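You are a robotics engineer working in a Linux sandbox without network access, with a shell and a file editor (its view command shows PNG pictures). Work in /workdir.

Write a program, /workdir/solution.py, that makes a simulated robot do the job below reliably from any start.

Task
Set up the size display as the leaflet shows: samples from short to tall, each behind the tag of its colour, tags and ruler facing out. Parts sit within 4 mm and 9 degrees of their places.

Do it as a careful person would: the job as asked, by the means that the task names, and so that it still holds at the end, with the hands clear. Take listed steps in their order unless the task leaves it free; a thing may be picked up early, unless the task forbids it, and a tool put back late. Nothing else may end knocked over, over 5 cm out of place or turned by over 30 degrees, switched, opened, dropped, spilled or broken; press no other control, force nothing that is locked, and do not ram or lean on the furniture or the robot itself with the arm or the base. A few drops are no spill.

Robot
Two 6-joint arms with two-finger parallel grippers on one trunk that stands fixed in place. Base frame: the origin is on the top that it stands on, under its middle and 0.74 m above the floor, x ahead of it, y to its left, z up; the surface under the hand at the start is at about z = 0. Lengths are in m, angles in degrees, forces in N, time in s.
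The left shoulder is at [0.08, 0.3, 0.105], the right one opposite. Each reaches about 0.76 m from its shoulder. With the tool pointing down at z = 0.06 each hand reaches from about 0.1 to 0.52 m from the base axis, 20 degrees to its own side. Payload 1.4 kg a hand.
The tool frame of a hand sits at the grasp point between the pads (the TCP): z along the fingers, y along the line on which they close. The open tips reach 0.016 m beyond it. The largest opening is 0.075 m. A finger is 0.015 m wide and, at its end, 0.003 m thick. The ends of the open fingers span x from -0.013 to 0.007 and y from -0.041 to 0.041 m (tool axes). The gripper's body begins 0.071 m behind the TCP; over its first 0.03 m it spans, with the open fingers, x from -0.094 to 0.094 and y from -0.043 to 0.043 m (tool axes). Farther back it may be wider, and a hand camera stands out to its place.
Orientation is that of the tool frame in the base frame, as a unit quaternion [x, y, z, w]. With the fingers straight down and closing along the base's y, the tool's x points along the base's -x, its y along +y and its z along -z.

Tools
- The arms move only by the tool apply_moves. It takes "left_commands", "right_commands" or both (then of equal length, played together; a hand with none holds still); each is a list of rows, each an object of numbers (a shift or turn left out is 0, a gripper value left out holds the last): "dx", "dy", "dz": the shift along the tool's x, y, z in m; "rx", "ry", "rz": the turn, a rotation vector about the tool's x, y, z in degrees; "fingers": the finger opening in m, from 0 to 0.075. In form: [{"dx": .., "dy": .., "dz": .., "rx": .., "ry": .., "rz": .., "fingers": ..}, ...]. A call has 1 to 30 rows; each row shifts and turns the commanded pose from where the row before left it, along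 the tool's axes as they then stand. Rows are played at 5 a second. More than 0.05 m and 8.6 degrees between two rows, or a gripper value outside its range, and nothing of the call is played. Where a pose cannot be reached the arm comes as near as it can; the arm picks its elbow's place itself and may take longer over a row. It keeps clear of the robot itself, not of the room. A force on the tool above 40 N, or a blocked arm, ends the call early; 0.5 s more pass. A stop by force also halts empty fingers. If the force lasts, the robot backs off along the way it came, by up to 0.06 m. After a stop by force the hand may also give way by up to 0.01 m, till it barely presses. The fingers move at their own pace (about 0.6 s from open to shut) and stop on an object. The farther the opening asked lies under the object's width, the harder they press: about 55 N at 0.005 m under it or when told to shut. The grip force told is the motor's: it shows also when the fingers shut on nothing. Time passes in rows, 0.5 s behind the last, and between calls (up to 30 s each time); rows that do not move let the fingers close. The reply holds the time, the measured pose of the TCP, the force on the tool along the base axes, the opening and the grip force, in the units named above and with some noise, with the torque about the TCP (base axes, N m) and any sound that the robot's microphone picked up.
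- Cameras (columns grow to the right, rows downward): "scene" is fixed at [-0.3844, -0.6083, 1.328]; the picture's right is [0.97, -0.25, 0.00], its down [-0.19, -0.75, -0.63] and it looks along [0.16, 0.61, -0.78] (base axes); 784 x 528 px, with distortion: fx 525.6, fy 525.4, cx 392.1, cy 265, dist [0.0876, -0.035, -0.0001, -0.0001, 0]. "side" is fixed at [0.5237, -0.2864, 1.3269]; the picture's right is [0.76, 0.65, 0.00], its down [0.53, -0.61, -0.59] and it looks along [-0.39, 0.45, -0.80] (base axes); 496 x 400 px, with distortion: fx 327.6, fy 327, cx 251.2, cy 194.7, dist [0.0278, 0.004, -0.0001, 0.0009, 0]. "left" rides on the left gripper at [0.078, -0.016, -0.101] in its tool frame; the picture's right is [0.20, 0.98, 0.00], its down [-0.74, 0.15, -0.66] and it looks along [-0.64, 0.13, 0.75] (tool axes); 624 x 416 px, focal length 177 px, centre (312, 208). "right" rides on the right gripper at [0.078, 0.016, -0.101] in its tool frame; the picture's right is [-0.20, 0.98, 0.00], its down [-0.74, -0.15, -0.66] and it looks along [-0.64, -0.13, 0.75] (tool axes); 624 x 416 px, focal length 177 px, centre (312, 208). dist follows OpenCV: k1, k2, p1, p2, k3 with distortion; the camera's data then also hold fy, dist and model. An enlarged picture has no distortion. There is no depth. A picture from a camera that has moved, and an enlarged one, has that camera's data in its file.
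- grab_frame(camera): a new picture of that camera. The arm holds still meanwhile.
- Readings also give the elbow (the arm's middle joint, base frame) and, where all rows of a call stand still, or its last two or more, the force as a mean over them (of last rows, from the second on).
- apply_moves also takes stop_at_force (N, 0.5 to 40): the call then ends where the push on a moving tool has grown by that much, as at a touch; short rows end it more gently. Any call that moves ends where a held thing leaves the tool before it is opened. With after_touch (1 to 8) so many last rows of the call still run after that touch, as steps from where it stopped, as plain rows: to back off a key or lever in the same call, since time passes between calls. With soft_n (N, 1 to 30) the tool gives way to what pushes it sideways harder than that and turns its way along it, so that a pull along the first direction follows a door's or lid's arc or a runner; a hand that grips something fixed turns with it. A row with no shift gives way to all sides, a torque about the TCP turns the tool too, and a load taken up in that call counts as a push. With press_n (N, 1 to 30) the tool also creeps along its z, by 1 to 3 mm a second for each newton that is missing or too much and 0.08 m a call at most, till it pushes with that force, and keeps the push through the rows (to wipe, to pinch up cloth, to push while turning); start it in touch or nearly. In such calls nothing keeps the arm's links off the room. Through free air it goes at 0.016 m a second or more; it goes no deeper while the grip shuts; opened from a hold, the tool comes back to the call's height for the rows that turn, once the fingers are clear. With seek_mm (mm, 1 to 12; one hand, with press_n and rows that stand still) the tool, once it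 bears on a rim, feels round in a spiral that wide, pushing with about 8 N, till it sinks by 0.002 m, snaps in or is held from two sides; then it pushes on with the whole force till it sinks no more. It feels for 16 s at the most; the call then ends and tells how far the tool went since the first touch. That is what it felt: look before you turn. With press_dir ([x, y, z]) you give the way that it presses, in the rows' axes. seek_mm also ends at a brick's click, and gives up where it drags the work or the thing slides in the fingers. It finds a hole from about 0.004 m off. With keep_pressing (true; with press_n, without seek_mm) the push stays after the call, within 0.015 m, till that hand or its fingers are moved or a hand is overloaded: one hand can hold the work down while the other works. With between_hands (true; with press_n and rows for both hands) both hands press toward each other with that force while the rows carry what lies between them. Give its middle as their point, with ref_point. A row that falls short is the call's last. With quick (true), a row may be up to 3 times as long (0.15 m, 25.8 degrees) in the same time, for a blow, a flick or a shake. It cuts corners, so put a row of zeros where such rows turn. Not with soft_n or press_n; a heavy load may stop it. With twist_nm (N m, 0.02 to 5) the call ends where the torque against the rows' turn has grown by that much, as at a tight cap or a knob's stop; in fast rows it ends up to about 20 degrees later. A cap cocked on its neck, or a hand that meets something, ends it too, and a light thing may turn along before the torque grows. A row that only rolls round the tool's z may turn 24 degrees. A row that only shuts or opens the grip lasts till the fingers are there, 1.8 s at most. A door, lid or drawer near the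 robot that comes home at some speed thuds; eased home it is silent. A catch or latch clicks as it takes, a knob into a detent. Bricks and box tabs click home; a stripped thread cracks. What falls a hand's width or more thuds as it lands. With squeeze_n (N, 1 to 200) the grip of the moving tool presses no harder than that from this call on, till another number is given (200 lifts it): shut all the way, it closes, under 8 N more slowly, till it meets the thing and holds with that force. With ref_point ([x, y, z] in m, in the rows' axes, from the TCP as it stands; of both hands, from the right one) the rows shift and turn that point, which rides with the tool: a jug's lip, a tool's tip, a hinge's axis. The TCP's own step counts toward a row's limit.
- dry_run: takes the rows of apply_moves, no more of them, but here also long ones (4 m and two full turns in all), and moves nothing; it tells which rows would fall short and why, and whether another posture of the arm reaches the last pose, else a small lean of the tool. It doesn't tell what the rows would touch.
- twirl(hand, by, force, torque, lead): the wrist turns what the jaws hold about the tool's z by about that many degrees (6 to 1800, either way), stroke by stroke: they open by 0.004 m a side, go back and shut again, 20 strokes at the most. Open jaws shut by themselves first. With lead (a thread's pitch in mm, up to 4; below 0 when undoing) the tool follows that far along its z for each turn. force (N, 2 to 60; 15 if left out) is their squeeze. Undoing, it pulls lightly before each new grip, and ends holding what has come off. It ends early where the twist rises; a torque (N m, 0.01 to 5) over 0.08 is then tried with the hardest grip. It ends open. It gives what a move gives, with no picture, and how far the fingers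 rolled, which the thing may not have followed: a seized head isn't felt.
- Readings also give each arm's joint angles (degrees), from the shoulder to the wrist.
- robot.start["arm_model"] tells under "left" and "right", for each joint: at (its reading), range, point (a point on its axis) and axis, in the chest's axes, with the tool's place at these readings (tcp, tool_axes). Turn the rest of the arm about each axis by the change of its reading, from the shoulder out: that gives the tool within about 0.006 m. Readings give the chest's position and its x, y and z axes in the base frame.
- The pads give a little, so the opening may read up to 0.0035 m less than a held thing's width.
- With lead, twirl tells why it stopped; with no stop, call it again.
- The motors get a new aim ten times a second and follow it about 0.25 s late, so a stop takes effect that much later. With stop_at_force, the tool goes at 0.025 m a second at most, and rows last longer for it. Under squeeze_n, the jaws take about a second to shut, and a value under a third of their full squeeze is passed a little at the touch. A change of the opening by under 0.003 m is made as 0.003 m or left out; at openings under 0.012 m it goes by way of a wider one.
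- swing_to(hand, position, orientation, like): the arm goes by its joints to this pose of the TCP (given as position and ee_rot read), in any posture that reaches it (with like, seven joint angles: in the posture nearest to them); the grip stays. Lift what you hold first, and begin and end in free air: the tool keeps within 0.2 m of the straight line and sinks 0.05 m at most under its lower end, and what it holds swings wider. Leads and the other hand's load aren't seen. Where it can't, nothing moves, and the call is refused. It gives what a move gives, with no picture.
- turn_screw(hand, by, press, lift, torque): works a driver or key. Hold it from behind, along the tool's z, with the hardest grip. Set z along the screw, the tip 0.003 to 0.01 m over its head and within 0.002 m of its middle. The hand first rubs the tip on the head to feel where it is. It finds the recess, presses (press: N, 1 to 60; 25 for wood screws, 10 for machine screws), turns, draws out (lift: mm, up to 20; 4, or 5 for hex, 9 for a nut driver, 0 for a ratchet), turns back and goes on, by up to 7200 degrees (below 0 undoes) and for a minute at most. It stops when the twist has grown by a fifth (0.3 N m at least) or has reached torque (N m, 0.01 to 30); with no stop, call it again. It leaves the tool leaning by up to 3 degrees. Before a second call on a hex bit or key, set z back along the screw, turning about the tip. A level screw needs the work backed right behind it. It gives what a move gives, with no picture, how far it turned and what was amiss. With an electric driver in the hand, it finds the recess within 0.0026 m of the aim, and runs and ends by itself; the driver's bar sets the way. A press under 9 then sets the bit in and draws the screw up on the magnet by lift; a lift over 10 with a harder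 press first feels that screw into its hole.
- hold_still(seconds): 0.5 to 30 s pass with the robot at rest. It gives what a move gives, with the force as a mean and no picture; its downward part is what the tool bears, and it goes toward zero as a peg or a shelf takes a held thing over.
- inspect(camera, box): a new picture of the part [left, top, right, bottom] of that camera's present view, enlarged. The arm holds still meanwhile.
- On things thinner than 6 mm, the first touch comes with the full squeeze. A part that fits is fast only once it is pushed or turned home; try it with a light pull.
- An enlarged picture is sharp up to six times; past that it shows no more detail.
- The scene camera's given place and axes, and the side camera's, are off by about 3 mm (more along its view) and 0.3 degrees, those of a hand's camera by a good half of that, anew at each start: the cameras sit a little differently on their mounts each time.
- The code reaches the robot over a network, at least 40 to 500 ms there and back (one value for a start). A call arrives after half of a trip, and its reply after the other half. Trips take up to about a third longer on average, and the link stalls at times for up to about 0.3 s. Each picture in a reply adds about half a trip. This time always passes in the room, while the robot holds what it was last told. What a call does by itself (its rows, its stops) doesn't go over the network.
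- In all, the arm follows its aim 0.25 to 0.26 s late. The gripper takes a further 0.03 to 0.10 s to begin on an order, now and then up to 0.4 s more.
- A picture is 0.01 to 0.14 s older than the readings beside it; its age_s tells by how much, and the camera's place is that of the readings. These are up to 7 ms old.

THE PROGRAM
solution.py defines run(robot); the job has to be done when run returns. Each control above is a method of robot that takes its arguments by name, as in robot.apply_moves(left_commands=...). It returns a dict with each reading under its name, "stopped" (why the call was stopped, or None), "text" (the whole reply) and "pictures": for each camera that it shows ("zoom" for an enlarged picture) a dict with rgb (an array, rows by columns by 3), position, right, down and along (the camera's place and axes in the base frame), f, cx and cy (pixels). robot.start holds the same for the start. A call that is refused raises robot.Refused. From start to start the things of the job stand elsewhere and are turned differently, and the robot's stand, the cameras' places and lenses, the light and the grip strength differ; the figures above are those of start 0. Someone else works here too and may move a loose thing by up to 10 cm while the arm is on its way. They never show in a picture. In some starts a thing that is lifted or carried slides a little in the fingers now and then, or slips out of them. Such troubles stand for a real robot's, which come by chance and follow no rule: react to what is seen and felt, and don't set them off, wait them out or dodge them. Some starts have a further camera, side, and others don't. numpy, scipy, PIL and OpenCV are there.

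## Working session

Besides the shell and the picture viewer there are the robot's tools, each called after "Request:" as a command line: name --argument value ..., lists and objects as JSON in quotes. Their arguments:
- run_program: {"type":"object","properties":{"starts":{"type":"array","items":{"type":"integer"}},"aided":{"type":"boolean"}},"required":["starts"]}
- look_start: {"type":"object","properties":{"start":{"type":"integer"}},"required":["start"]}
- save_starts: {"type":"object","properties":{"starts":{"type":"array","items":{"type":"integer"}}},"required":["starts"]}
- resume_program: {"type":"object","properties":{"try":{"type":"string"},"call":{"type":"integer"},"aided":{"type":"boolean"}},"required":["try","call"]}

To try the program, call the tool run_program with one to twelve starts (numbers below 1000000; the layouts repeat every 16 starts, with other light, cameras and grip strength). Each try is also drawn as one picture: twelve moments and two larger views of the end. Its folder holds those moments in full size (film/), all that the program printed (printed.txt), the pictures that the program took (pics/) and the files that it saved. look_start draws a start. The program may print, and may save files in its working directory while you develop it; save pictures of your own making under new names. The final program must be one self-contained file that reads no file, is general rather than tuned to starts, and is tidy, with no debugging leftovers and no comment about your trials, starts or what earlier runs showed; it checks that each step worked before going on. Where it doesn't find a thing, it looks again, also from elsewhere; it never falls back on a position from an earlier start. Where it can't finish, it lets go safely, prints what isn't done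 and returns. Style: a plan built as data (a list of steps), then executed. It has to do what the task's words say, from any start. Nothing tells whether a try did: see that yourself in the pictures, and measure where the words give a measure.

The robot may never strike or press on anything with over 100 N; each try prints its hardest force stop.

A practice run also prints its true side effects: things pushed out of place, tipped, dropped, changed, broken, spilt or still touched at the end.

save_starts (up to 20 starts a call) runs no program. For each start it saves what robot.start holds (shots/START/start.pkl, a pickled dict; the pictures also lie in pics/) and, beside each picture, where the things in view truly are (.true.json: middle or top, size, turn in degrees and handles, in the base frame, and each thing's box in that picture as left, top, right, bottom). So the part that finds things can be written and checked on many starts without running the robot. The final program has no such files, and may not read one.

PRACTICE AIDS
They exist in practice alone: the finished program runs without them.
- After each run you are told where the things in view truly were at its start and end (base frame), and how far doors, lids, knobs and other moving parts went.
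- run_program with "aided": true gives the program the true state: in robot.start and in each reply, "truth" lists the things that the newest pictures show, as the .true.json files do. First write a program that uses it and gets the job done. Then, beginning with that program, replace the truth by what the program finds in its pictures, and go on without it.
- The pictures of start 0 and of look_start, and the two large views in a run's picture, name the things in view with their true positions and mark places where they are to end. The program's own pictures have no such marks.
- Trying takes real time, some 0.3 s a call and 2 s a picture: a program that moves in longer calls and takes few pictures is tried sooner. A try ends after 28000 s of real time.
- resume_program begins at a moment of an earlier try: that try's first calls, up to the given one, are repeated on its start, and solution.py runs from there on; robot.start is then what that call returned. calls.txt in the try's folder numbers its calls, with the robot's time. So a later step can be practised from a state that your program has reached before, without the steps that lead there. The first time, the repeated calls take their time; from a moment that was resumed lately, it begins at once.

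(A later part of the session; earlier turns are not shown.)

```bash
cd /workdir; mkdir -p exp; cat > exp/kin0.py <<'E'
import numpy as np, pickle
from scipy.spatial.transform import Rotation as Ro
np.set_printoptions(precision=4,suppress=True,linewidth=170)
BASE={'left':np.array([0.06,0.3,0.105]),'right':np.array([0.06,-0.3,0.105])}
R0=np.diag([-1.,1,-1])
def rx(a): c,s=np.cos(a),np.sin(a); return np.array([[1,0,0],[0,c,-s],[0,s,c]])
def ry(a): c,s=np.cos(a),np.sin(a); return np.array([[c,0,s],[0,1,0],[-s,0,c]])
def rz(a): c,s=np.cos(a),np.sin(a); return np.array([[c,-s,0],[s,c,0],[0,0,1]])
def T_(R,p):
    T=np.eye(4);T[:3,:3]=R;T[:3,3]=p;return T
def fk(hand,q):
    R=rz(q[0]);p=BASE[hand]+R@[0.02,0,0]
    R=R@ry(q[1]);p=p+R@[0,0,0.264]
    R=R@ry(q[2]-np.pi/2);p=p+R@[0.245,0,0.06]
    R=R@ry(q[3]-np.pi/2);p=p+R@[0,0,-0.074]
    R=R@rx(q[4])@rz(q[5])@R0
    return T_(R,p+R@[0.044,0,0.1663])
def ik(hand,T):
    R=T[:3,:3];W=T[:3,3]-R@[0.044,0,0.1663]-BASE[hand]
    a=np.arctan2(W[1],W[0]);M=rz(-a)@R@R0
    s=np.arcsin(-M[1,2]);ph=np.arctan2(M[0,2],M[2,2]);ro=np.arctan2(M[1,0],M[1,1])
    r=np.hypot(W[0],W[1])-0.02+0.074*np.sin(ph);z=W[2]+0.074*np.cos(ph)
    L1,L2=0.264,np.hypot(.245,.06);d=np.hypot(r,z)
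    c=(d*d-L1*L1-L2*L2)/(2*L1*L2)
    if abs(c)>1: return None
    e=np.arccos(c);sh=np.arctan2(r,z)-np.arctan2(L2*np.sin(e),L1+L2*np.cos(e))
    el=e+np.arctan2(.06,.245)
    return np.array([a,sh,el,ph-sh-el+np.pi,s,ro])
def from_reading(hand,j):
    j=np.radians(j);s=1 if hand=='left' else -1
    return np.array([-s*j[0],j[1],j[3],j[4],s*(j[5]-np.pi/2),s*j[6]])
def to_reading(hand,q):
    s=1 if hand=='left' else -1;d=np.degrees(q)
    return [-s*d[0],d[1],0.,d[2],d[3],90+s*d[4],s*d[5]]
def pose(r,hand): return T_(Ro.from_quat(r[hand+'_ee_rot']).as_matrix(),r[hand+'_position'])
def down(p,yaw=0,tilt=0,side=0):
    return T_(rz(np.radians(yaw))@ry(-np.radians(tilt))@rx(np.radians(side))@R0,np.array(p,float))
def row(A,B):
    D=np.linalg.inv(A)@B;v=np.degrees(Ro.from_matrix(D[:3,:3]).as_rotvec())
    return dict(zip(('dx','dy','dz','rx','ry','rz'),map(float,[*D[:3,3],*v])))
def jrows(hand,qa,qb,ds=0.025,da=6):
    n=1
    while True:
        Ts=[fk(hand,qa+(qb-qa)*k/n) for k in range(n+1)]
        rows=[row(a,b) for a,b in zip(Ts,Ts[1:])]
        if all(np.linalg.norm([r['dx'],r['dy'],r['dz']])<ds and np.linalg.norm([r['rx'],r['ry'],r['rz']])<da for r in rows): return rows
        n+=1
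E
python3 - <<'E'
import sys; sys.path.insert(0,'/workdir/exp')
from kin0 import *
for s in (0,4,15):
  d=pickle.load(open(f'/workdir/shots/{s}/start.pkl','rb'))
  for h in ('left','right'):
    q=from_reading(h,d['arm_model'][h]['at']);T=fk(h,q)
    print(T[:3,3]-d[h+'_position'],np.degrees(ik(h,T)-q))
    c=d['pictures'][h]; C=T_(np.array([c['right'],c['down'],c['along']]).T,c['position']); print((np.linalg.inv(T)@C)[:3].ravel())
lo=np.radians([-173,-88,2,-88,-88,-118]);hi=np.radians([148,118,175,88,88,118])
for tilt in (-30,-15,0,15,30,45):
    print('tilt',tilt)
    for z in (0.02,0.05,0.1,0.15,0.2,0.25,0.3):
        ok=[r for r in np.arange(0.0,0.8,0.005) if (q:=ik('left',down([0.06+r,0.3,z],0,tilt))) is not None and (q>lo).all() and (q<hi).all()]
        print('   z',z,(round(min(ok),3),round(max(ok),3),len(ok)) if ok else None,end='')
    print()
E
cat exp/kin0.py > solution.py; cat >> solution.py <<'E'
def run(robot):
    h='left'; log=[]
    r=robot.start
    cmd=from_reading(h,r['arm_model'][h]['at'])
    def rep(tag,r):
        q=from_reading(h,r[h+'_joint angles'])
        print(tag,r['clock'],'err mm',((np.array(r[h+'_position'])-fk(h,cmd)[:3,3])*1000).round(1),'dq',np.degrees(q-cmd).round(1),'F',r[h+'_ft_force'],r['stopped'])
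    def go(T,tag,**k):
        nonlocal cmd
        q=ik(h,T);rows=jrows(h,cmd,q);cmd=q
        for i in range(0,len(rows),30): r=robot.apply_moves(left_commands=rows[i:i+30],**k)
        rep(tag,r);return r
    for i in range(3): r=robot.apply_moves(left_commands=[{}]);rep('zero',r)
    print(r['text'])
    p=np.array([0.33,0.2,0.13])
    go(down(p),'go')
    for i in range(3): r=robot.apply_moves(left_commands=[{}]);rep('zero',r)
    r=robot.hold_still(seconds=2);rep('hold',r)
    for ax in range(3):
        for d in [1]*6+[-1]*10+[1]*4:
            p[ax]+=d*0.001; r=go(down(p),f'ax{ax} {d} {r[h+"_position"]}')
    for k in range(3):
        for d in ([0.04,0,0],[-0.04,0,0],[0,0.04,0],[0,-0.04,0],[0,0,-0.04],[0,0,0.04]):
            p+=d; r=go(down(p),f'big {d}')
E
```

```text
[-0.0001  0.      0.    ] [ 0. -0.  0.  0.  0. -0.]
[ 0.2019 -0.7394 -0.6424  0.0778  0.9794  0.1523  0.1325 -0.0161 -0.0002 -0.6558  0.7549 -0.1008]
[-0.0002 -0.0001 -0.0001] [-0. -0.  0.  0. -0.  0.]
[-0.2039 -0.7391 -0.642   0.0781  0.979  -0.1537 -0.1339  0.0166  0.0003 -0.6558  0.7549 -0.1   ]
[-0.0002  0.     -0.0003] [ 0.  0.  0. -0.  0. -0.]
[ 0.2022 -0.7393 -0.6423  0.0781  0.9793  0.1521  0.1332 -0.016  -0.0007 -0.6559  0.7548 -0.1007]
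[ 0.     -0.      0.0001] [ 0.  0. -0.  0.  0. -0.]
[-0.2035 -0.7392 -0.642   0.078   0.9791 -0.1541 -0.1328  0.0168 -0.0008 -0.6556  0.7551 -0.1   ]
[-0.0001  0.      0.    ] [-0. -0.  0. -0. -0.  0.]
[ 0.2025 -0.7398 -0.6416  0.0779  0.9793  0.1522  0.1335 -0.016  -0.001  -0.6554  0.7553 -0.1001]
[ 0.     -0.     -0.0002] [-0. -0.  0.  0. -0.  0.]
[-0.2032 -0.7396 -0.6417  0.0769  0.9791 -0.1538 -0.1329  0.0154 -0.0004 -0.6553  0.7553 -0.0998]
tilt -30
   z 0.02 (np.float64(0.0), np.float64(0.29), 59)   z 0.05 (np.float64(0.0), np.float64(0.26), 53)   z 0.1 (np.float64(0.06), np.float64(0.145), 18)   z 0.15 None   z 0.2 None   z 0.25 None   z 0.3 None
tilt -15
   z 0.02 (np.float64(0.0), np.float64(0.38), 77)   z 0.05 (np.float64(0.0), np.float64(0.36), 73)   z 0.1 (np.float64(0.04), np.float64(0.295), 52)   z 0.15 None   z 0.2 None   z 0.25 None   z 0.3 None
tilt 0
   z 0.02 (np.float64(0.0), np.float64(0.465), 94)   z 0.05 (np.float64(0.0), np.float64(0.45), 91)   z 0.1 (np.float64(0.035), np.float64(0.41), 76)   z 0.15 (np.float64(0.105), np.float64(0.345), 49)   z 0.2 None   z 0.25 None   z 0.3 None
tilt 15
   z 0.02 (np.float64(0.005), np.float64(0.53), 106)   z 0.05 (np.float64(0.015), np.float64(0.52), 102)   z 0.1 (np.float64(0.035), np.float64(0.495), 93)   z 0.15 (np.float64(0.07), np.float64(0.46), 79)   z 0.2 (np.float64(0.13), np.float64(0.4), 55)   z 0.25 None   z 0.3 None
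tilt 30
   z 0.02 (np.float64(0.055), np.float64(0.595), 109)   z 0.05 (np.float64(0.05), np.float64(0.585), 108)   z 0.1 (np.float64(0.05), np.float64(0.565), 104)   z 0.15 (np.float64(0.05), np.float64(0.535), 98)   z 0.2 (np.float64(0.08), np.float64(0.5), 85)   z 0.25 (np.float64(0.13), np.float64(0.45), 65)   z 0.3 (np.float64(0.235), np.float64(0.35), 24)
tilt 45
   z 0.02 (np.float64(0.125), np.float64(0.66), 108)   z 0.05 (np.float64(0.11), np.float64(0.65), 109)   z 0.1 (np.float64(0.09), np.float64(0.635), 110)   z 0.15 (np.float64(0.09), np.float64(0.61), 105)   z 0.2 (np.float64(0.09), np.float64(0.58), 99)   z 0.25 (np.float64(0.09), np.float64(0.54), 91)   z 0.3 (np.float64(0.11), np.float64(0.485), 76)
```

Request:
run_program --starts '[1]'

```text
start 1: the program ran to its end; ended at 97 s after 86 calls; force stops 0; side effects: none; picture: runs/004_start1/film.png
truly, at the start (base frame, m): display board middle [0.332, 0.163, 0.014], turned -92.0 degrees; short ruler middle [0.218, 0.257, 0.087], turned -87.0 degrees; plinth middle [0.299, 0.47, 0.014], turned 0.0 degrees; key light middle [0.156, 0.129, 0.027], turned -115.0 degrees; size tag middle [0.229, 0.048, 0.032], turned -87.0 degrees; plinth middle [0.259, 0.381, 0.014], turned -133.0 degrees; pill capsule middle [0.439, 0.05, 0.034], turned 150.0 degrees; size tag middle [0.22, 0.207, 0.032], turned -87.0 degrees; plinth middle [0.486, 0.405, 0.014], turned -150.0 degrees; match case middle [0.104, 0.029, 0.042], turned 151.0 degrees; size tag middle [0.232, -0.005, 0.032], turned -87.0 degrees; plinth middle [0.458, 0.484, 0.014], turned -67.0 degrees; monocular middle [0.16, -0.067, 0.05], turned -153.0 degrees; size tag middle [0.223, 0.154, 0.032], turned -87.0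 degrees; plinth middle [0.201, 0.477, 0.014], turned 88.0 degrees; penlight middle [0.308, -0.122, 0.066], turned -108.0 degrees
truly, at the end (base frame, m): display board middle [0.332, 0.163, 0.014], turned -92.0 degrees; short ruler middle [0.218, 0.257, 0.087], turned -87.0 degrees; plinth middle [0.299, 0.47, 0.014], turned 0.0 degrees; key light middle [0.156, 0.129, 0.027], turned -115.0 degrees; size tag middle [0.229, 0.048, 0.032], turned -87.0 degrees; plinth middle [0.259, 0.381, 0.014], turned -133.0 degrees; pill capsule middle [0.439, 0.05, 0.034], turned 150.0 degrees; size tag middle [0.22, 0.207, 0.032], turned -87.0 degrees; plinth middle [0.486, 0.405, 0.014], turned -150.0 degrees; match case middle [0.104, 0.029, 0.042], turned 151.0 degrees; size tag middle [0.232, -0.005, 0.032], turned -87.0 degrees; plinth middle [0.458, 0.484, 0.014], turned -67.0 degrees; monocular middle [0.16, -0.067, 0.05], turned -153.0 degrees; size tag middle [0.223, 0.154, 0.032], turned -87.0 degrees; plinth middle [0.201, 0.477, 0.014], turned 88.0 degrees; penlight middle [0.308, -0.122, 0.066], turned -108.0 degrees
ax2 -1 [0.3278, 0.1982, 0.1289] 69.8 err mm [-1.8 -1.8  2.3] dq [-0.  -0.1 -0.3  0.5 -0.6  0. ] F [0.8, -0.9, 0.9] None
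ax2 1 [0.3282, 0.1982, 0.1283] 70.8 err mm [-1.9 -1.7  1.3] dq [-0.  -0.1 -0.1  0.4 -0.6  0. ] F [0.1, -0.5, 0.6] None
ax2 1 [0.3281, 0.1983, 0.1283] 71.9 err mm [-2.  -1.6  0.3] dq [-0.  -0.1  0.2  0.2 -0.6  0. ] F [0.1, -0.5, 0.3] None
ax2 1 [0.328, 0.1984, 0.1283] 72.9 err mm [-2.  -1.6 -0.7] dq [-0.  -0.2  0.4 -0.  -0.6  0. ] F [0.4, -0.3, 0.4] None
ax2 1 [0.328, 0.1984, 0.1283] 74.0 err mm [-2.1 -1.5 -1.6] dq [-0.  -0.2  0.6 -0.3 -0.6  0. ] F [-1.3, -0.3, -0.9] None
big [0.04, 0, 0] 75.3 err mm [-1.4 -2.7 -1.1] dq [-0.1 -0.9  1.4 -1.2 -0.6  0.2] F [-3.8, 0.5, -2.0] None
big [-0.04, 0, 0] 76.5 err mm [ 0.2  0.7 -1.4] dq [ 0.4  0.8 -0.5  0.5 -0.6 -0.7] F [3.1, -1.1, 2.1] None
big [0, 0.04, 0] 77.8 err mm [-1.1 -1.8 -1.9] dq [-0.1  0.8 -0.3  0.6 -0.5  0.1] F [1.8, -0.4, 0.8] None
big [0, -0.04, 0] 79.0 err mm [-4.3  2.2  0.4] dq [ 0.5 -0.8  0.9  0.2 -0.6 -0.7] F [-3.1, 1.4, -2.3] None
big [0, 0, -0.04] 80.3 err mm [0.1 0.3 4. ] dq [ 0.4 -0.5 -0.3  0.4 -0.6 -0.6] F [-0.4, -0.1, 0.8] None
big [0, 0, 0.04] 81.5 err mm [-0.1  0.6 -2.9] dq [ 0.4 -0.1  0.8 -0.7 -0.6 -0.6] F [-1.3, 1.2, -1.9] None
big [0.04, 0, 0] 82.8 err mm [-1.1 -2.9  0.7] dq [-0.2 -0.9  1.  -0.9 -0.6  0.2] F [-2.1, 0.0, -0.2] None
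big [-0.04, 0, 0] 84.0 err mm [-1.1  0.5 -0.6] dq [ 0.3  0.5 -0.4  0.6 -0.6 -0.6] F [3.1, -2.0, 2.4] None
big [0, 0.04, 0] 85.2 err mm [-1.1 -2.9 -3.3] dq [-0.3  0.8 -0.   0.2 -0.5  0.3] F [1.8, -0.6, 1.6] None
big [0, -0.04, 0] 86.5 err mm [-1.9  1.2  0.6] dq [ 0.4 -0.7  0.6 -0.3 -0.6 -0.6] F [-1.2, 0.7, 0.2] None
big [0, 0, -0.04] 87.7 err mm [ 0.3 -0.2  5.7] dq [ 0.3 -0.5 -0.7  0.7 -0.6 -0.5] F [-0.2, 0.5, 1.7] None
big [0, 0, 0.04] 89.0 err mm [-0.4 -1.3 -2.3] dq [ 0.1 -0.2  0.7 -0.8 -0.6 -0.3] F [-0.2, 0.1, -1.3] None
big [0.04, 0, 0] 90.3 err mm [-1.8 -3.2  0.1] dq [-0.3 -0.8  1.  -0.8 -0.6  0.3] F [-4.4, 0.6, -1.5] None
big [-0.04, 0, 0] 91.5 err mm [-0.7 -0.3 -1.3] dq [ 0.2  0.6 -0.4  0.5 -0.6 -0.4] F [4.3, -0.2, 0.4] None
big [0, 0.04, 0] 92.8 err mm [-2.1 -3.3 -1.4] dq [-0.4  0.6 -0.2  0.7 -0.5  0.4] F [2.2, -0.8, 1.5] None
big [0, -0.04, 0] 94.0 err mm [-3.6  1.5  1.6] dq [ 0.4 -0.8  0.6  0.2 -0.6 -0.6] F [-1.6, 1.0, -1.3] None
big [0, 0, -0.04] 95.2 err mm [-0.1  0.1  6. ] dq [ 0.3 -0.6 -0.6  0.7 -0.6 -0.5] F [1.5, 1.0, 1.0] None
big [0, 0, 0.04] 96.5 err mm [-1.7  0.7 -3.2] dq [ 0.3 -0.2  1.  -0.6 -0.6 -0.5] F [-1.6, 1.2, -2.2] None
```

```bash
cd /workdir; head -82 runs/004_start1/printed.txt | cut -c1-150
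```

```text
zero 0.9 err mm [ 0.2 -0.4  0.2] dq [-0.1 -0.1  0.  -0.   0.  -0. ] F [-0.4, -0.3, -0.8] None
zero 2.0 err mm [ 0.2 -0.3  0.2] dq [-0.1 -0.1  0.  -0.   0.  -0. ] F [-0.5, -1.2, -0.1] None
zero 3.0 err mm [ 0.2 -0.3  0.2] dq [-0.1 -0.1  0.  -0.   0.  -0. ] F [0.0, -0.2, 0.0] None
clock: 3.0
left_position: [0.3982, 0.2941, 0.1257]
left_ee_rot: [-0.001, 1.0, -0.006, -0.003]
left_ft_force: [0.0, -0.2, 0.0]
left_mean force: [-0.3, -0.02, 0.05]
left_wrist_torque: [0.01, 0.0, 0.01]
left_width: 0.075
left_grasp_force: 0.1
left_joint angles: [0.6, 25.2, 0.0, 73.6, 81.6, 89.3, 0.6]
left_elbow: [0.1928, 0.299, 0.3439]
right_position: [0.399, -0.2972, 0.1211]
right_ee_rot: [-0.003, 1.0, -0.001, -0.001]
right_ft_force: [-0.9, -0.7, -0.2]
right_mean force: [-0.2, 0.3, -0.13]
right_wrist_torque: [0.0, -0.01, 0.01]
right_width: 0.075
right_grasp_force: 0.0
right_joint angles: [0.5, 25.1, 0.0, 74.7, 80.3, 90.1, 0.1]
right_elbow: [0.1922, -0.299, 0.344]
left joints allow a turn about the tool's z of: [120.0, -120.0]
chest position: [0.0001, 0.0001, 0.1049]
chest axes: [[1.0, 0.0, 0.0], [0.0, 1.0, 0.0], [0.0, 0.0, 1.0]]
go 4.9 err mm [ 0.  -0.2 -0.4] dq [ 0.3  0.7 -0.7  0.6 -0.7 -0.7] F [3.0, -0.6, 1.3] None
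zero 6.0 err mm [-0.4 -0.1 -1.5] dq [ 0.3  0.7 -0.4  0.5 -0.8 -0.7] F [2.2, -1.1, 0.5] None
zero 7.0 err mm [-0.4 -0.1 -1.5] dq [ 0.3  0.7 -0.4  0.5 -0.7 -0.7] F [2.8, -1.1, 0.4] None
zero 8.1 err mm [-0.5 -0.1 -1.5] dq [ 0.3  0.7 -0.4  0.5 -0.7 -0.7] F [2.5, 0.1, 1.2] None
hold 10.9 err mm [-0.6 -0.2 -1.5] dq [ 0.3  0.7 -0.4  0.5 -0.7 -0.7] F [2.1, -0.1, 0.7] None
ax0 1 [0.3294, 0.1998, 0.1285] 11.9 err mm [-1.6 -0.2 -1.5] dq [ 0.2  0.5 -0.1  0.5 -0.7 -0.5] F [1.1, 0.0, -0.4] None
ax0 1 [0.3294, 0.1998, 0.1285] 13.0 err mm [-2.5 -0.  -1.5] dq [ 0.2  0.3  0.2  0.4 -0.7 -0.5] F [-0.3, -0.4, -0.1] None
ax0 1 [0.3295, 0.2, 0.1285] 14.1 err mm [-3.   0.  -1.7] dq [ 0.1  0.1  0.4  0.3 -0.7 -0.4] F [0.1, 0.4, -0.2] None
ax0 1 [0.33, 0.2, 0.1283] 15.1 err mm [-4.   0.1 -1.6] dq [ 0.2 -0.1  0.7  0.2 -0.7 -0.4] F [-0.3, 0.7, -0.1] None
ax0 1 [0.33, 0.2001, 0.1284] 16.2 err mm [-4.9  0.2 -1.6] dq [ 0.1 -0.3  1.   0.2 -0.7 -0.4] F [-1.4, 1.3, -0.3] None
ax0 1 [0.3301, 0.2002, 0.1284] 17.2 err mm [-5.2  0.  -1. ] dq [ 0.1 -0.5  1.   0.1 -0.7 -0.4] F [-2.3, 0.7, -0.4] None
ax0 -1 [0.3308, 0.2, 0.129] 18.2 err mm [-4.  -0.2 -1. ] dq [ 0.1 -0.3  0.8  0.1 -0.7 -0.3] F [1.2, 0.5, 0.7] None
ax0 -1 [0.331, 0.1998, 0.129] 19.3 err mm [-3.2 -0.2 -0.9] dq [ 0.2 -0.1  0.5  0.2 -0.7 -0.4] F [0.0, -0.5, -1.0] None
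ax0 -1 [0.3308, 0.1998, 0.1291] 20.4 err mm [-2.  -0.8 -1. ] dq [ 0.1  0.1  0.2  0.2 -0.7 -0.4] F [-0.1, 0.4, -0.3] None
ax0 -1 [0.331, 0.1992, 0.129] 21.4 err mm [-1.  -0.6 -1. ] dq [ 0.2  0.3 -0.   0.1 -0.7 -0.5] F [0.3, -0.4, 0.2] None
ax0 -1 [0.331, 0.1994, 0.129] 22.4 err mm [-0.2 -0.6 -1. ] dq [ 0.2  0.5 -0.2  0.3 -0.7 -0.5] F [2.3, 0.2, 0.8] None
ax0 -1 [0.3308, 0.1994, 0.129] 23.4 err mm [-0.6 -0.3 -1.7] dq [ 0.3  0.5 -0.2  0.2 -0.7 -0.6] F [3.7, -1.0, 0.4] None
ax0 -1 [0.3294, 0.1997, 0.1283] 24.5 err mm [ 0.4 -0.2 -1.8] dq [ 0.3  0.9 -0.4  0.4 -0.7 -0.6] F [2.3, -0.9, 1.2] None
ax0 -1 [0.3294, 0.1998, 0.1282] 25.5 err mm [-0.1 -0.2 -2.7] dq [ 0.3  0.8 -0.2  0.2 -0.7 -0.6] F [2.5, -0.2, 1.2] None
ax0 -1 [0.3279, 0.1998, 0.1273] 26.6 err mm [ 0.4 -0.1 -2.4] dq [ 0.3  0.8 -0.2  0.3 -0.7 -0.6] F [2.2, -0.3, -0.1] None
ax0 -1 [0.3274, 0.1999, 0.1276] 27.7 err mm [-0.1  0.3 -2. ] dq [ 0.4  0.7 -0.2  0.3 -0.7 -0.7] F [2.8, -0.8, 0.4] None
ax0 1 [0.3259, 0.2003, 0.128] 28.7 err mm [-1.2  0.3 -2. ] dq [ 0.3  0.5  0.1  0.3 -0.7 -0.6] F [1.3, 0.4, 1.1] None
ax0 1 [0.3258, 0.2003, 0.128] 29.7 err mm [-2.1  0.5 -2.1] dq [ 0.3  0.3  0.3  0.2 -0.7 -0.6] F [-0.8, 0.2, -0.3] None
ax0 1 [0.3259, 0.2005, 0.1279] 30.8 err mm [-3.1  0.4 -2. ] dq [ 0.2  0.1  0.6  0.2 -0.7 -0.5] F [0.3, 0.5, -1.2] None
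ax0 1 [0.3259, 0.2004, 0.128] 31.9 err mm [-3.8  0.4 -1.8] dq [ 0.2 -0.2  0.7  0.2 -0.7 -0.5] F [-3.2, 0.9, -2.0] None
ax1 1 [0.3262, 0.2004, 0.1282] 32.9 err mm [-3.3 -0.3 -1.6] dq [ 0.1 -0.1  0.6  0.1 -0.7 -0.3] F [-0.6, 0.4, -1.1] None
ax1 1 [0.3267, 0.2007, 0.1284] 34.0 err mm [-3.1 -0.8 -1.5] dq [ 0.  -0.   0.6  0.2 -0.7 -0.1] F [1.7, -0.9, -0.4] None
ax1 1 [0.3269, 0.2012, 0.1285] 35.1 err mm [-3.1 -1.6 -1.3] dq [-0.   0.   0.5  0.2 -0.7 -0.1] F [0.4, -0.9, -0.2] None
ax1 1 [0.3269, 0.2014, 0.1287] 36.1 err mm [-3.  -2.4 -1.3] dq [-0.2  0.1  0.4  0.2 -0.7  0.1] F [1.4, -0.6, 0.1] None
ax1 1 [0.327, 0.2016, 0.1287] 37.2 err mm [-2.7 -2.4 -1.4] dq [-0.2  0.2  0.3  0.2 -0.7  0.2] F [1.1, -1.1, 0.8] None
ax1 1 [0.3273, 0.2026, 0.1286] 38.3 err mm [-2.4 -2.5 -1.4] dq [-0.2  0.2  0.2  0.2 -0.7  0.2] F [-0.4, -0.1, -0.7] None
ax1 -1 [0.3276, 0.2035, 0.1286] 39.4 err mm [-2.5 -1.8 -1.4] dq [-0.1  0.2  0.3  0.2 -0.7  0.1] F [-1.4, 0.0, -0.8] None
ax1 -1 [0.3275, 0.2032, 0.1286] 40.4 err mm [-2.5 -1.2 -1.3] dq [ 0.   0.1  0.4  0.2 -0.7 -0.1] F [-0.2, -0.5, -0.3] None
ax1 -1 [0.3275, 0.2028, 0.1287] 41.4 err mm [-3.  -0.8 -1.1] dq [-0.   0.   0.4  0.2 -0.7 -0.3] F [0.0, 0.6, 0.4] None
ax1 -1 [0.327, 0.2022, 0.1289] 42.5 err mm [-3.   0.  -1.1] dq [ 0.1 -0.   0.5  0.2 -0.7 -0.3] F [0.7, 0.3, -0.2] None
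ax1 -1 [0.327, 0.202, 0.1289] 43.5 err mm [-2.9  1.  -1.1] dq [ 0.3 -0.1  0.5  0.1 -0.7 -0.5] F [0.2, 0.3, -0.8] None
ax1 -1 [0.3271, 0.202, 0.1289] 44.6 err mm [-3.1  1.3 -1.5] dq [ 0.4 -0.2  0.6  0.1 -0.7 -0.7] F [-0.3, -0.3, -0.7] None
ax1 -1 [0.3269, 0.2013, 0.1285] 45.6 err mm [-3.1  1.3 -1.3] dq [ 0.3 -0.2  0.7  0.1 -0.7 -0.6] F [-1.0, 1.5, -0.1] None
ax1 -1 [0.3269, 0.2003, 0.1287] 46.7 err mm [-3.7  1.  -1.3] dq [ 0.3 -0.3  0.8  0.1 -0.7 -0.6] F [-1.1, 0.3, -1.1] None
ax1 -1 [0.3263, 0.199, 0.1287] 47.7 err mm [-3.5  1.2 -1.1] dq [ 0.4 -0.4  0.9  0.1 -0.7 -0.7] F [-1.2, -0.4, -1.4] None
ax1 -1 [0.3265, 0.1982, 0.1289] 48.8 err mm [-4.2  1.2 -1.2] dq [ 0.2 -0.4  1.   0.1 -0.7 -0.6] F [-0.9, 1.9, -0.9] None
ax1 1 [0.3258, 0.1972, 0.1288] 49.8 err mm [-4.1  0.4 -1.1] dq [ 0.2 -0.4  0.8  0.1 -0.7 -0.5] F [-1.1, 0.7, -1.8] None
ax1 1 [0.3259, 0.1974, 0.1289] 50.9 err mm [-3.7 -0.2 -1. ] dq [ 0.1 -0.3  0.7  0.1 -0.7 -0.3] F [-0.8, 0.2, -0.7] None
ax1 1 [0.3263, 0.1978, 0.129] 51.9 err mm [-4.1 -1.2 -0.9] dq [-0.1 -0.2  0.6  0.2 -0.6 -0.1] F [-2.9, 1.1, -0.9] None
ax1 1 [0.3259, 0.1978, 0.1291] 53.0 err mm [-3.4 -1.4 -0.9] dq [-0.1 -0.2  0.5  0.1 -0.7  0. ] F [-0.8, 0.0, -1.3] None
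ax2 1 [0.3266, 0.1986, 0.1291] 54.0 err mm [-3.2 -1.5 -1.5] dq [-0.1 -0.2  0.7  0.  -0.7  0. ] F [-2.1, -0.1, -0.4] None
ax2 1 [0.3268, 0.1985, 0.1295] 55.0 err mm [-3.1 -1.8 -1.9] dq [-0.1 -0.2  0.8 -0.2 -0.7  0. ] F [-1.7, 1.5, -1.9] None
ax2 1 [0.3269, 0.1982, 0.1301] 56.1 err mm [-1.  -1.8 -1.1] dq [-0.  -0.2  0.5 -0.5 -0.6 -0.1] F [-1.2, 0.2, -0.8] None
ax2 1 [0.329, 0.1982, 0.1319] 57.2 err mm [-0.7 -1.8 -1.6] dq [-0.  -0.2  0.6 -0.6 -0.6 -0.1] F [-2.0, -0.2, -1.9] None
ax2 1 [0.3293, 0.1982, 0.1324] 58.2 err mm [-0.4 -1.9 -1.5] dq [-0.  -0.2  0.6 -0.6 -0.6 -0.1] F [-1.5, -0.7, -0.2] None
ax2 1 [0.3296, 0.1981, 0.1335] 59.3 err mm [ 0.2 -2.8 -0.4] dq [-0.1 -0.2  0.4 -0.5 -0.6  0. ] F [-0.7, 0.8, -0.3] None
ax2 -1 [0.3302, 0.1972, 0.1356] 60.3 err mm [ 0.5 -2.1  0.5] dq [-0.  -0.2  0.1 -0.4 -0.6 -0.1] F [-0.4, 0.3, 0.1] None
ax2 -1 [0.3305, 0.1979, 0.1355] 61.4 err mm [ 0.4 -2.1  1.5] dq [-0.  -0.2 -0.1 -0.1 -0.6 -0.1] F [0.4, 0.0, -0.3] None
ax2 -1 [0.3304, 0.1979, 0.1355] 62.4 err mm [ 0.6 -2.   2.4] dq [-0.  -0.2 -0.4  0.  -0.6 -0.1] F [-0.3, -0.3, 1.4] None
ax2 -1 [0.3306, 0.198, 0.1354] 63.5 err mm [ 0.4 -2.   3.1] dq [-0.  -0.2 -0.5  0.3 -0.6 -0.1] F [0.0, -0.3, 0.8] None
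ax2 -1 [0.3304, 0.198, 0.1351] 64.5 err mm [ 0.4 -2.2  4. ] dq [-0.  -0.2 -0.7  0.5 -0.6  0. ] F [-0.4, -0.2, 0.0] None
ax2 -1 [0.3304, 0.1978, 0.135] 65.6 err mm [-0.5 -2.2  3.8] dq [-0.  -0.2 -0.7  0.6 -0.6  0. ] F [0.2, -1.1, 0.2] None
```

```bash
cd /workdir
cat > exp/common.py <<'E'
LO=np.radians([-170,-86,4,-86,-86,-116]);HI=np.radians([146,116,173,86,86,116])
class X:
    def __init__(s,robot):
        s.r=robot;s.last=robot.start;s.log=[]
        s.cmd={h:from_reading(h,robot.start['arm_model'][h]['at']) for h in ('left','right')}
    def go(s,h,T,fingers=None,**k):
        q=ik(h,T) if T.shape==(4,4) else T
        if q is None or (q<LO).any() or (q>HI).any(): print('unreach',T[:3,3],q); return None
        rows=jrows(h,s.cmd[h],q);s.cmd[h]=q
        if fingers is not None: rows[0]['fingers']=fingers
        for i in range(0,len(rows),30):
            r=s.r.apply_moves(**{h+'_commands':rows[i:i+30]},**k)
            if r['stopped'] or 'reach' in r['text']: print('!!',r['stopped'],r['text'][:300])
        s.last=r;return r
    def pic(s,cam,box=None,tag=None):
        r=s.r.grab_frame(camera=cam) if box is None else s.r.inspect(camera=cam,box=[int(b) for b in box])
        p=list(r['pictures'].values())[0]
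        s.log.append(dict(cam=cam,box=box,tag=tag,pic=p,read={k:v for k,v in s.last.items() if k not in('pictures',)},cmd=dict(s.cmd)));return p
    def save(s): pickle.dump(s.log,open('log.pkl','wb'))
def proj(p,X):
    d=np.asarray(X)-p['position'];z=d@p['along']
    return np.stack([d@p['right']/z*p['f']+p['cx'],d@p['down']/z*p['f']+p['cy']],-1)
E
cat exp/kin0.py exp/common.py > solution.py; cat >> solution.py <<'E'
def run(robot):
    x=X(robot);h='left'
    S=robot.start['pictures']
    def grip(tag):
        T=fk(h,x.cmd[h]);c=T[:3,3]+T[:3,:3]@[-0.01,0,-0.07]
        for cam,w in (('scene',55),('side',45)):
            u,v=proj(S[cam],c);x.pic(cam,[u-w,v-w*.8,u+w,v+w*.8],tag)
    # board from above
    for p,yaw,tilt in (([0.36,0.22,0.10],0,0),([0.36,0.12,0.10],0,0),([0.37,0.08,0.08],0,0),([0.37,0.17,0.08],0,0),([0.37,0.26,0.10],0,0)):
        x.go(h,down(p,yaw,tilt));x.pic(h,None,'full');x.pic(h,[156,0,468,208],'z2')
    x.go(h,down([0.36,0.15,0.14],0,0))
    for yaw in (0,-70,45,-130):
        if x.go(h,down([0.37,0.10,0.14],yaw,0)): grip('g%d'%yaw);x.pic(h,None,'full')
    x.go(h,down([0.36,0.15,0.14],0,0),fingers=0.0)
    x.go(h,down([0.36,0.15,0.141],0,0));x.go(h,down([0.36,0.15,0.14],0,0))
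    grip('closed');x.pic(h,None,'full');x.pic(h,[208,100,416,240],'z3')
    x.go(h,down([0.36,0.15,0.14],0,0),fingers=0.075)
    x.go(h,down([0.36,0.2,0.21],-20,25))
    for yaw in (-90,-60,-30,0,30,60,90):
        a=np.radians(yaw)
        x.go(h,down([0.06+.17*np.cos(a),0.3+.17*np.sin(a),0.215],yaw,18));x.pic(h,None,'survey')
    x.save()
E
```

```text
(no output)
```

Request:
run_program --starts '[1]'

```text
start 1: the program ran to its end; ended at 61 s after 47 calls; force stops 0; side effects: none; picture: runs/005_start1/film.png
truly, at the start (base frame, m): display board middle [0.332, 0.163, 0.014], turned -92.0 degrees; short ruler middle [0.218, 0.257, 0.087], turned -87.0 degrees; plinth middle [0.299, 0.47, 0.014], turned 0.0 degrees; key light middle [0.156, 0.129, 0.027], turned -115.0 degrees; size tag middle [0.229, 0.048, 0.032], turned -87.0 degrees; plinth middle [0.259, 0.381, 0.014], turned -133.0 degrees; pill capsule middle [0.439, 0.05, 0.034], turned 150.0 degrees; size tag middle [0.22, 0.207, 0.032], turned -87.0 degrees; plinth middle [0.486, 0.405, 0.014], turned -150.0 degrees; match case middle [0.104, 0.029, 0.042], turned 151.0 degrees; size tag middle [0.232, -0.005, 0.032], turned -87.0 degrees; plinth middle [0.458, 0.484, 0.014], turned -67.0 degrees; monocular middle [0.16, -0.067, 0.05], turned -153.0 degrees; size tag middle [0.223, 0.154, 0.032], turned -87.0 degrees; plinth middle [0.201, 0.477, 0.014], turned 88.0 degrees; penlight middle [0.308, -0.122, 0.066], turned -108.0 degrees
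truly, at the end (base frame, m): display board middle [0.332, 0.163, 0.014], turned -92.0 degrees; short ruler middle [0.218, 0.257, 0.087], turned -87.0 degrees; plinth middle [0.299, 0.47, 0.014], turned 0.0 degrees; key light middle [0.156, 0.129, 0.027], turned -115.0 degrees; size tag middle [0.229, 0.048, 0.032], turned -87.0 degrees; plinth middle [0.259, 0.381, 0.014], turned -133.0 degrees; pill capsule middle [0.439, 0.05, 0.034], turned 150.0 degrees; size tag middle [0.22, 0.207, 0.032], turned -87.0 degrees; plinth middle [0.486, 0.405, 0.014], turned -150.0 degrees; match case middle [0.104, 0.029, 0.042], turned 151.0 degrees; size tag middle [0.232, -0.005, 0.032], turned -87.0 degrees; plinth middle [0.458, 0.484, 0.014], turned -67.0 degrees; monocular middle [0.16, -0.067, 0.05], turned -153.0 degrees; size tag middle [0.223, 0.154, 0.032], turned -87.0 degrees; plinth middle [0.201, 0.477, 0.014], turned 88.0 degrees; penlight middle [0.308, -0.122, 0.066], turned -108.0 degrees
unreach [0.37 0.1  0.14] [-0.5143  0.5572  1.0492  1.5352 -0.      0.5143]
unreach [0.37 0.1  0.14] [-0.6387  0.5484  1.063   1.5302 -0.     -0.5831]
```

```bash
cd /workdir; cat > mont.py <<'E'
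import sys,cv2,numpy as np
def mont(ims,cols,out,scale=1.0,rgb=True):
    H=max(i.shape[0] for i in ims);W=max(i.shape[1] for i in ims)
    ims=[cv2.copyMakeBorder(i,0,H-i.shape[0]+2,0,W-i.shape[1]+2,0) for i in ims]
    while len(ims)%cols: ims.append(ims[0]*0)
    m=np.vstack([np.hstack(ims[i:i+cols]) for i in range(0,len(ims),cols)])
    if scale!=1: m=cv2.resize(m,None,fx=scale,fy=scale,interpolation=cv2.INTER_AREA if scale<1 else cv2.INTER_CUBIC)
    cv2.imwrite(out,m[...,::-1] if rgb else m)
if __name__=='__main__':
    mont([cv2.imread(f) for f in sys.argv[4:]],int(sys.argv[2]),sys.argv[1],float(sys.argv[3]),False)
E
python3 - <<'E'
import pickle,glob
from mont import *
print(glob.glob('runs/005_start1/*'))
L=pickle.load(open('runs/005_start1/log.pkl','rb'))
for i,l in enumerate(L): print(i,l['cam'],l['tag'],l['pic']['f'],l['pic']['cx'],l['pic']['cy'],l['pic']['rgb'].shape)
mont([L[i]['pic']['rgb'] for i in (0,1,4,5,8,9)],2,'tmp/a.png')
g=lambda im:(255*(im/255.)**0.6).astype(np.uint8)
mont([g(l['pic']['rgb']) for l in L if l['cam']=='scene']+[g(l['pic']['rgb']) for l in L if l['tag']=='z3'],2,'tmp/b.png')
mont([l['pic']['rgb'] for l in L if l['tag']=='survey'][:6],2,'tmp/c.png')
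E
```

```text
['runs/005_start1/film', 'runs/005_start1/calls.txt', 'runs/005_start1/solution.py', 'runs/005_start1/printed.txt', 'runs/005_start1/pics', 'runs/005_start1/log.pkl', 'runs/005_start1/film.png']
0 left full 177.0 312.0 208.0 (416, 624, 3)
1 left z2 354.1 312.0 416.0 (416, 624, 3)
2 left full 177.0 312.0 208.0 (416, 624, 3)
3 left z2 354.1 312.0 416.0 (416, 624, 3)
4 left full 177.0 312.0 208.0 (416, 624, 3)
5 left z2 354.1 312.0 416.0 (416, 624, 3)
6 left full 177.0 312.0 208.0 (416, 624, 3)
7 left z2 354.1 312.0 416.0 (416, 624, 3)
8 left full 177.0 312.0 208.0 (416, 624, 3)
9 left z2 354.1 312.0 416.0 (416, 624, 3)
10 scene g45 3415.4 -892.5 191.6 (527, 784, 3)
11 side g45 2188.0 -176.2 -50.9 (394, 496, 3)
12 left full 177.0 312.0 208.0 (416, 624, 3)
13 scene g-130 3415.4 -875.0 155.6 (527, 784, 3)
14 side g-130 2188.0 -154.5 -67.2 (394, 496, 3)
15 left full 177.0 312.0 208.0 (416, 624, 3)
16 scene closed 3412.3 -839.1 269.2 (527, 784, 3)
17 side closed 2190.5 -176.7 -1.9 (394, 496, 3)
18 left full 177.0 312.0 208.0 (416, 624, 3)
19 left z3 526.1 312.0 320.9 (416, 624, 3)
20 left survey 177.0 312.0 208.0 (416, 624, 3)
21 left survey 177.0 312.0 208.0 (416, 624, 3)
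22 left survey 177.0 312.0 208.0 (416, 624, 3)
23 left survey 177.0 312.0 208.0 (416, 624, 3)
24 left survey 177.0 312.0 208.0 (416, 624, 3)
25 left survey 177.0 312.0 208.0 (416, 624, 3)
26 left survey 177.0 312.0 208.0 (416, 624, 3)
```

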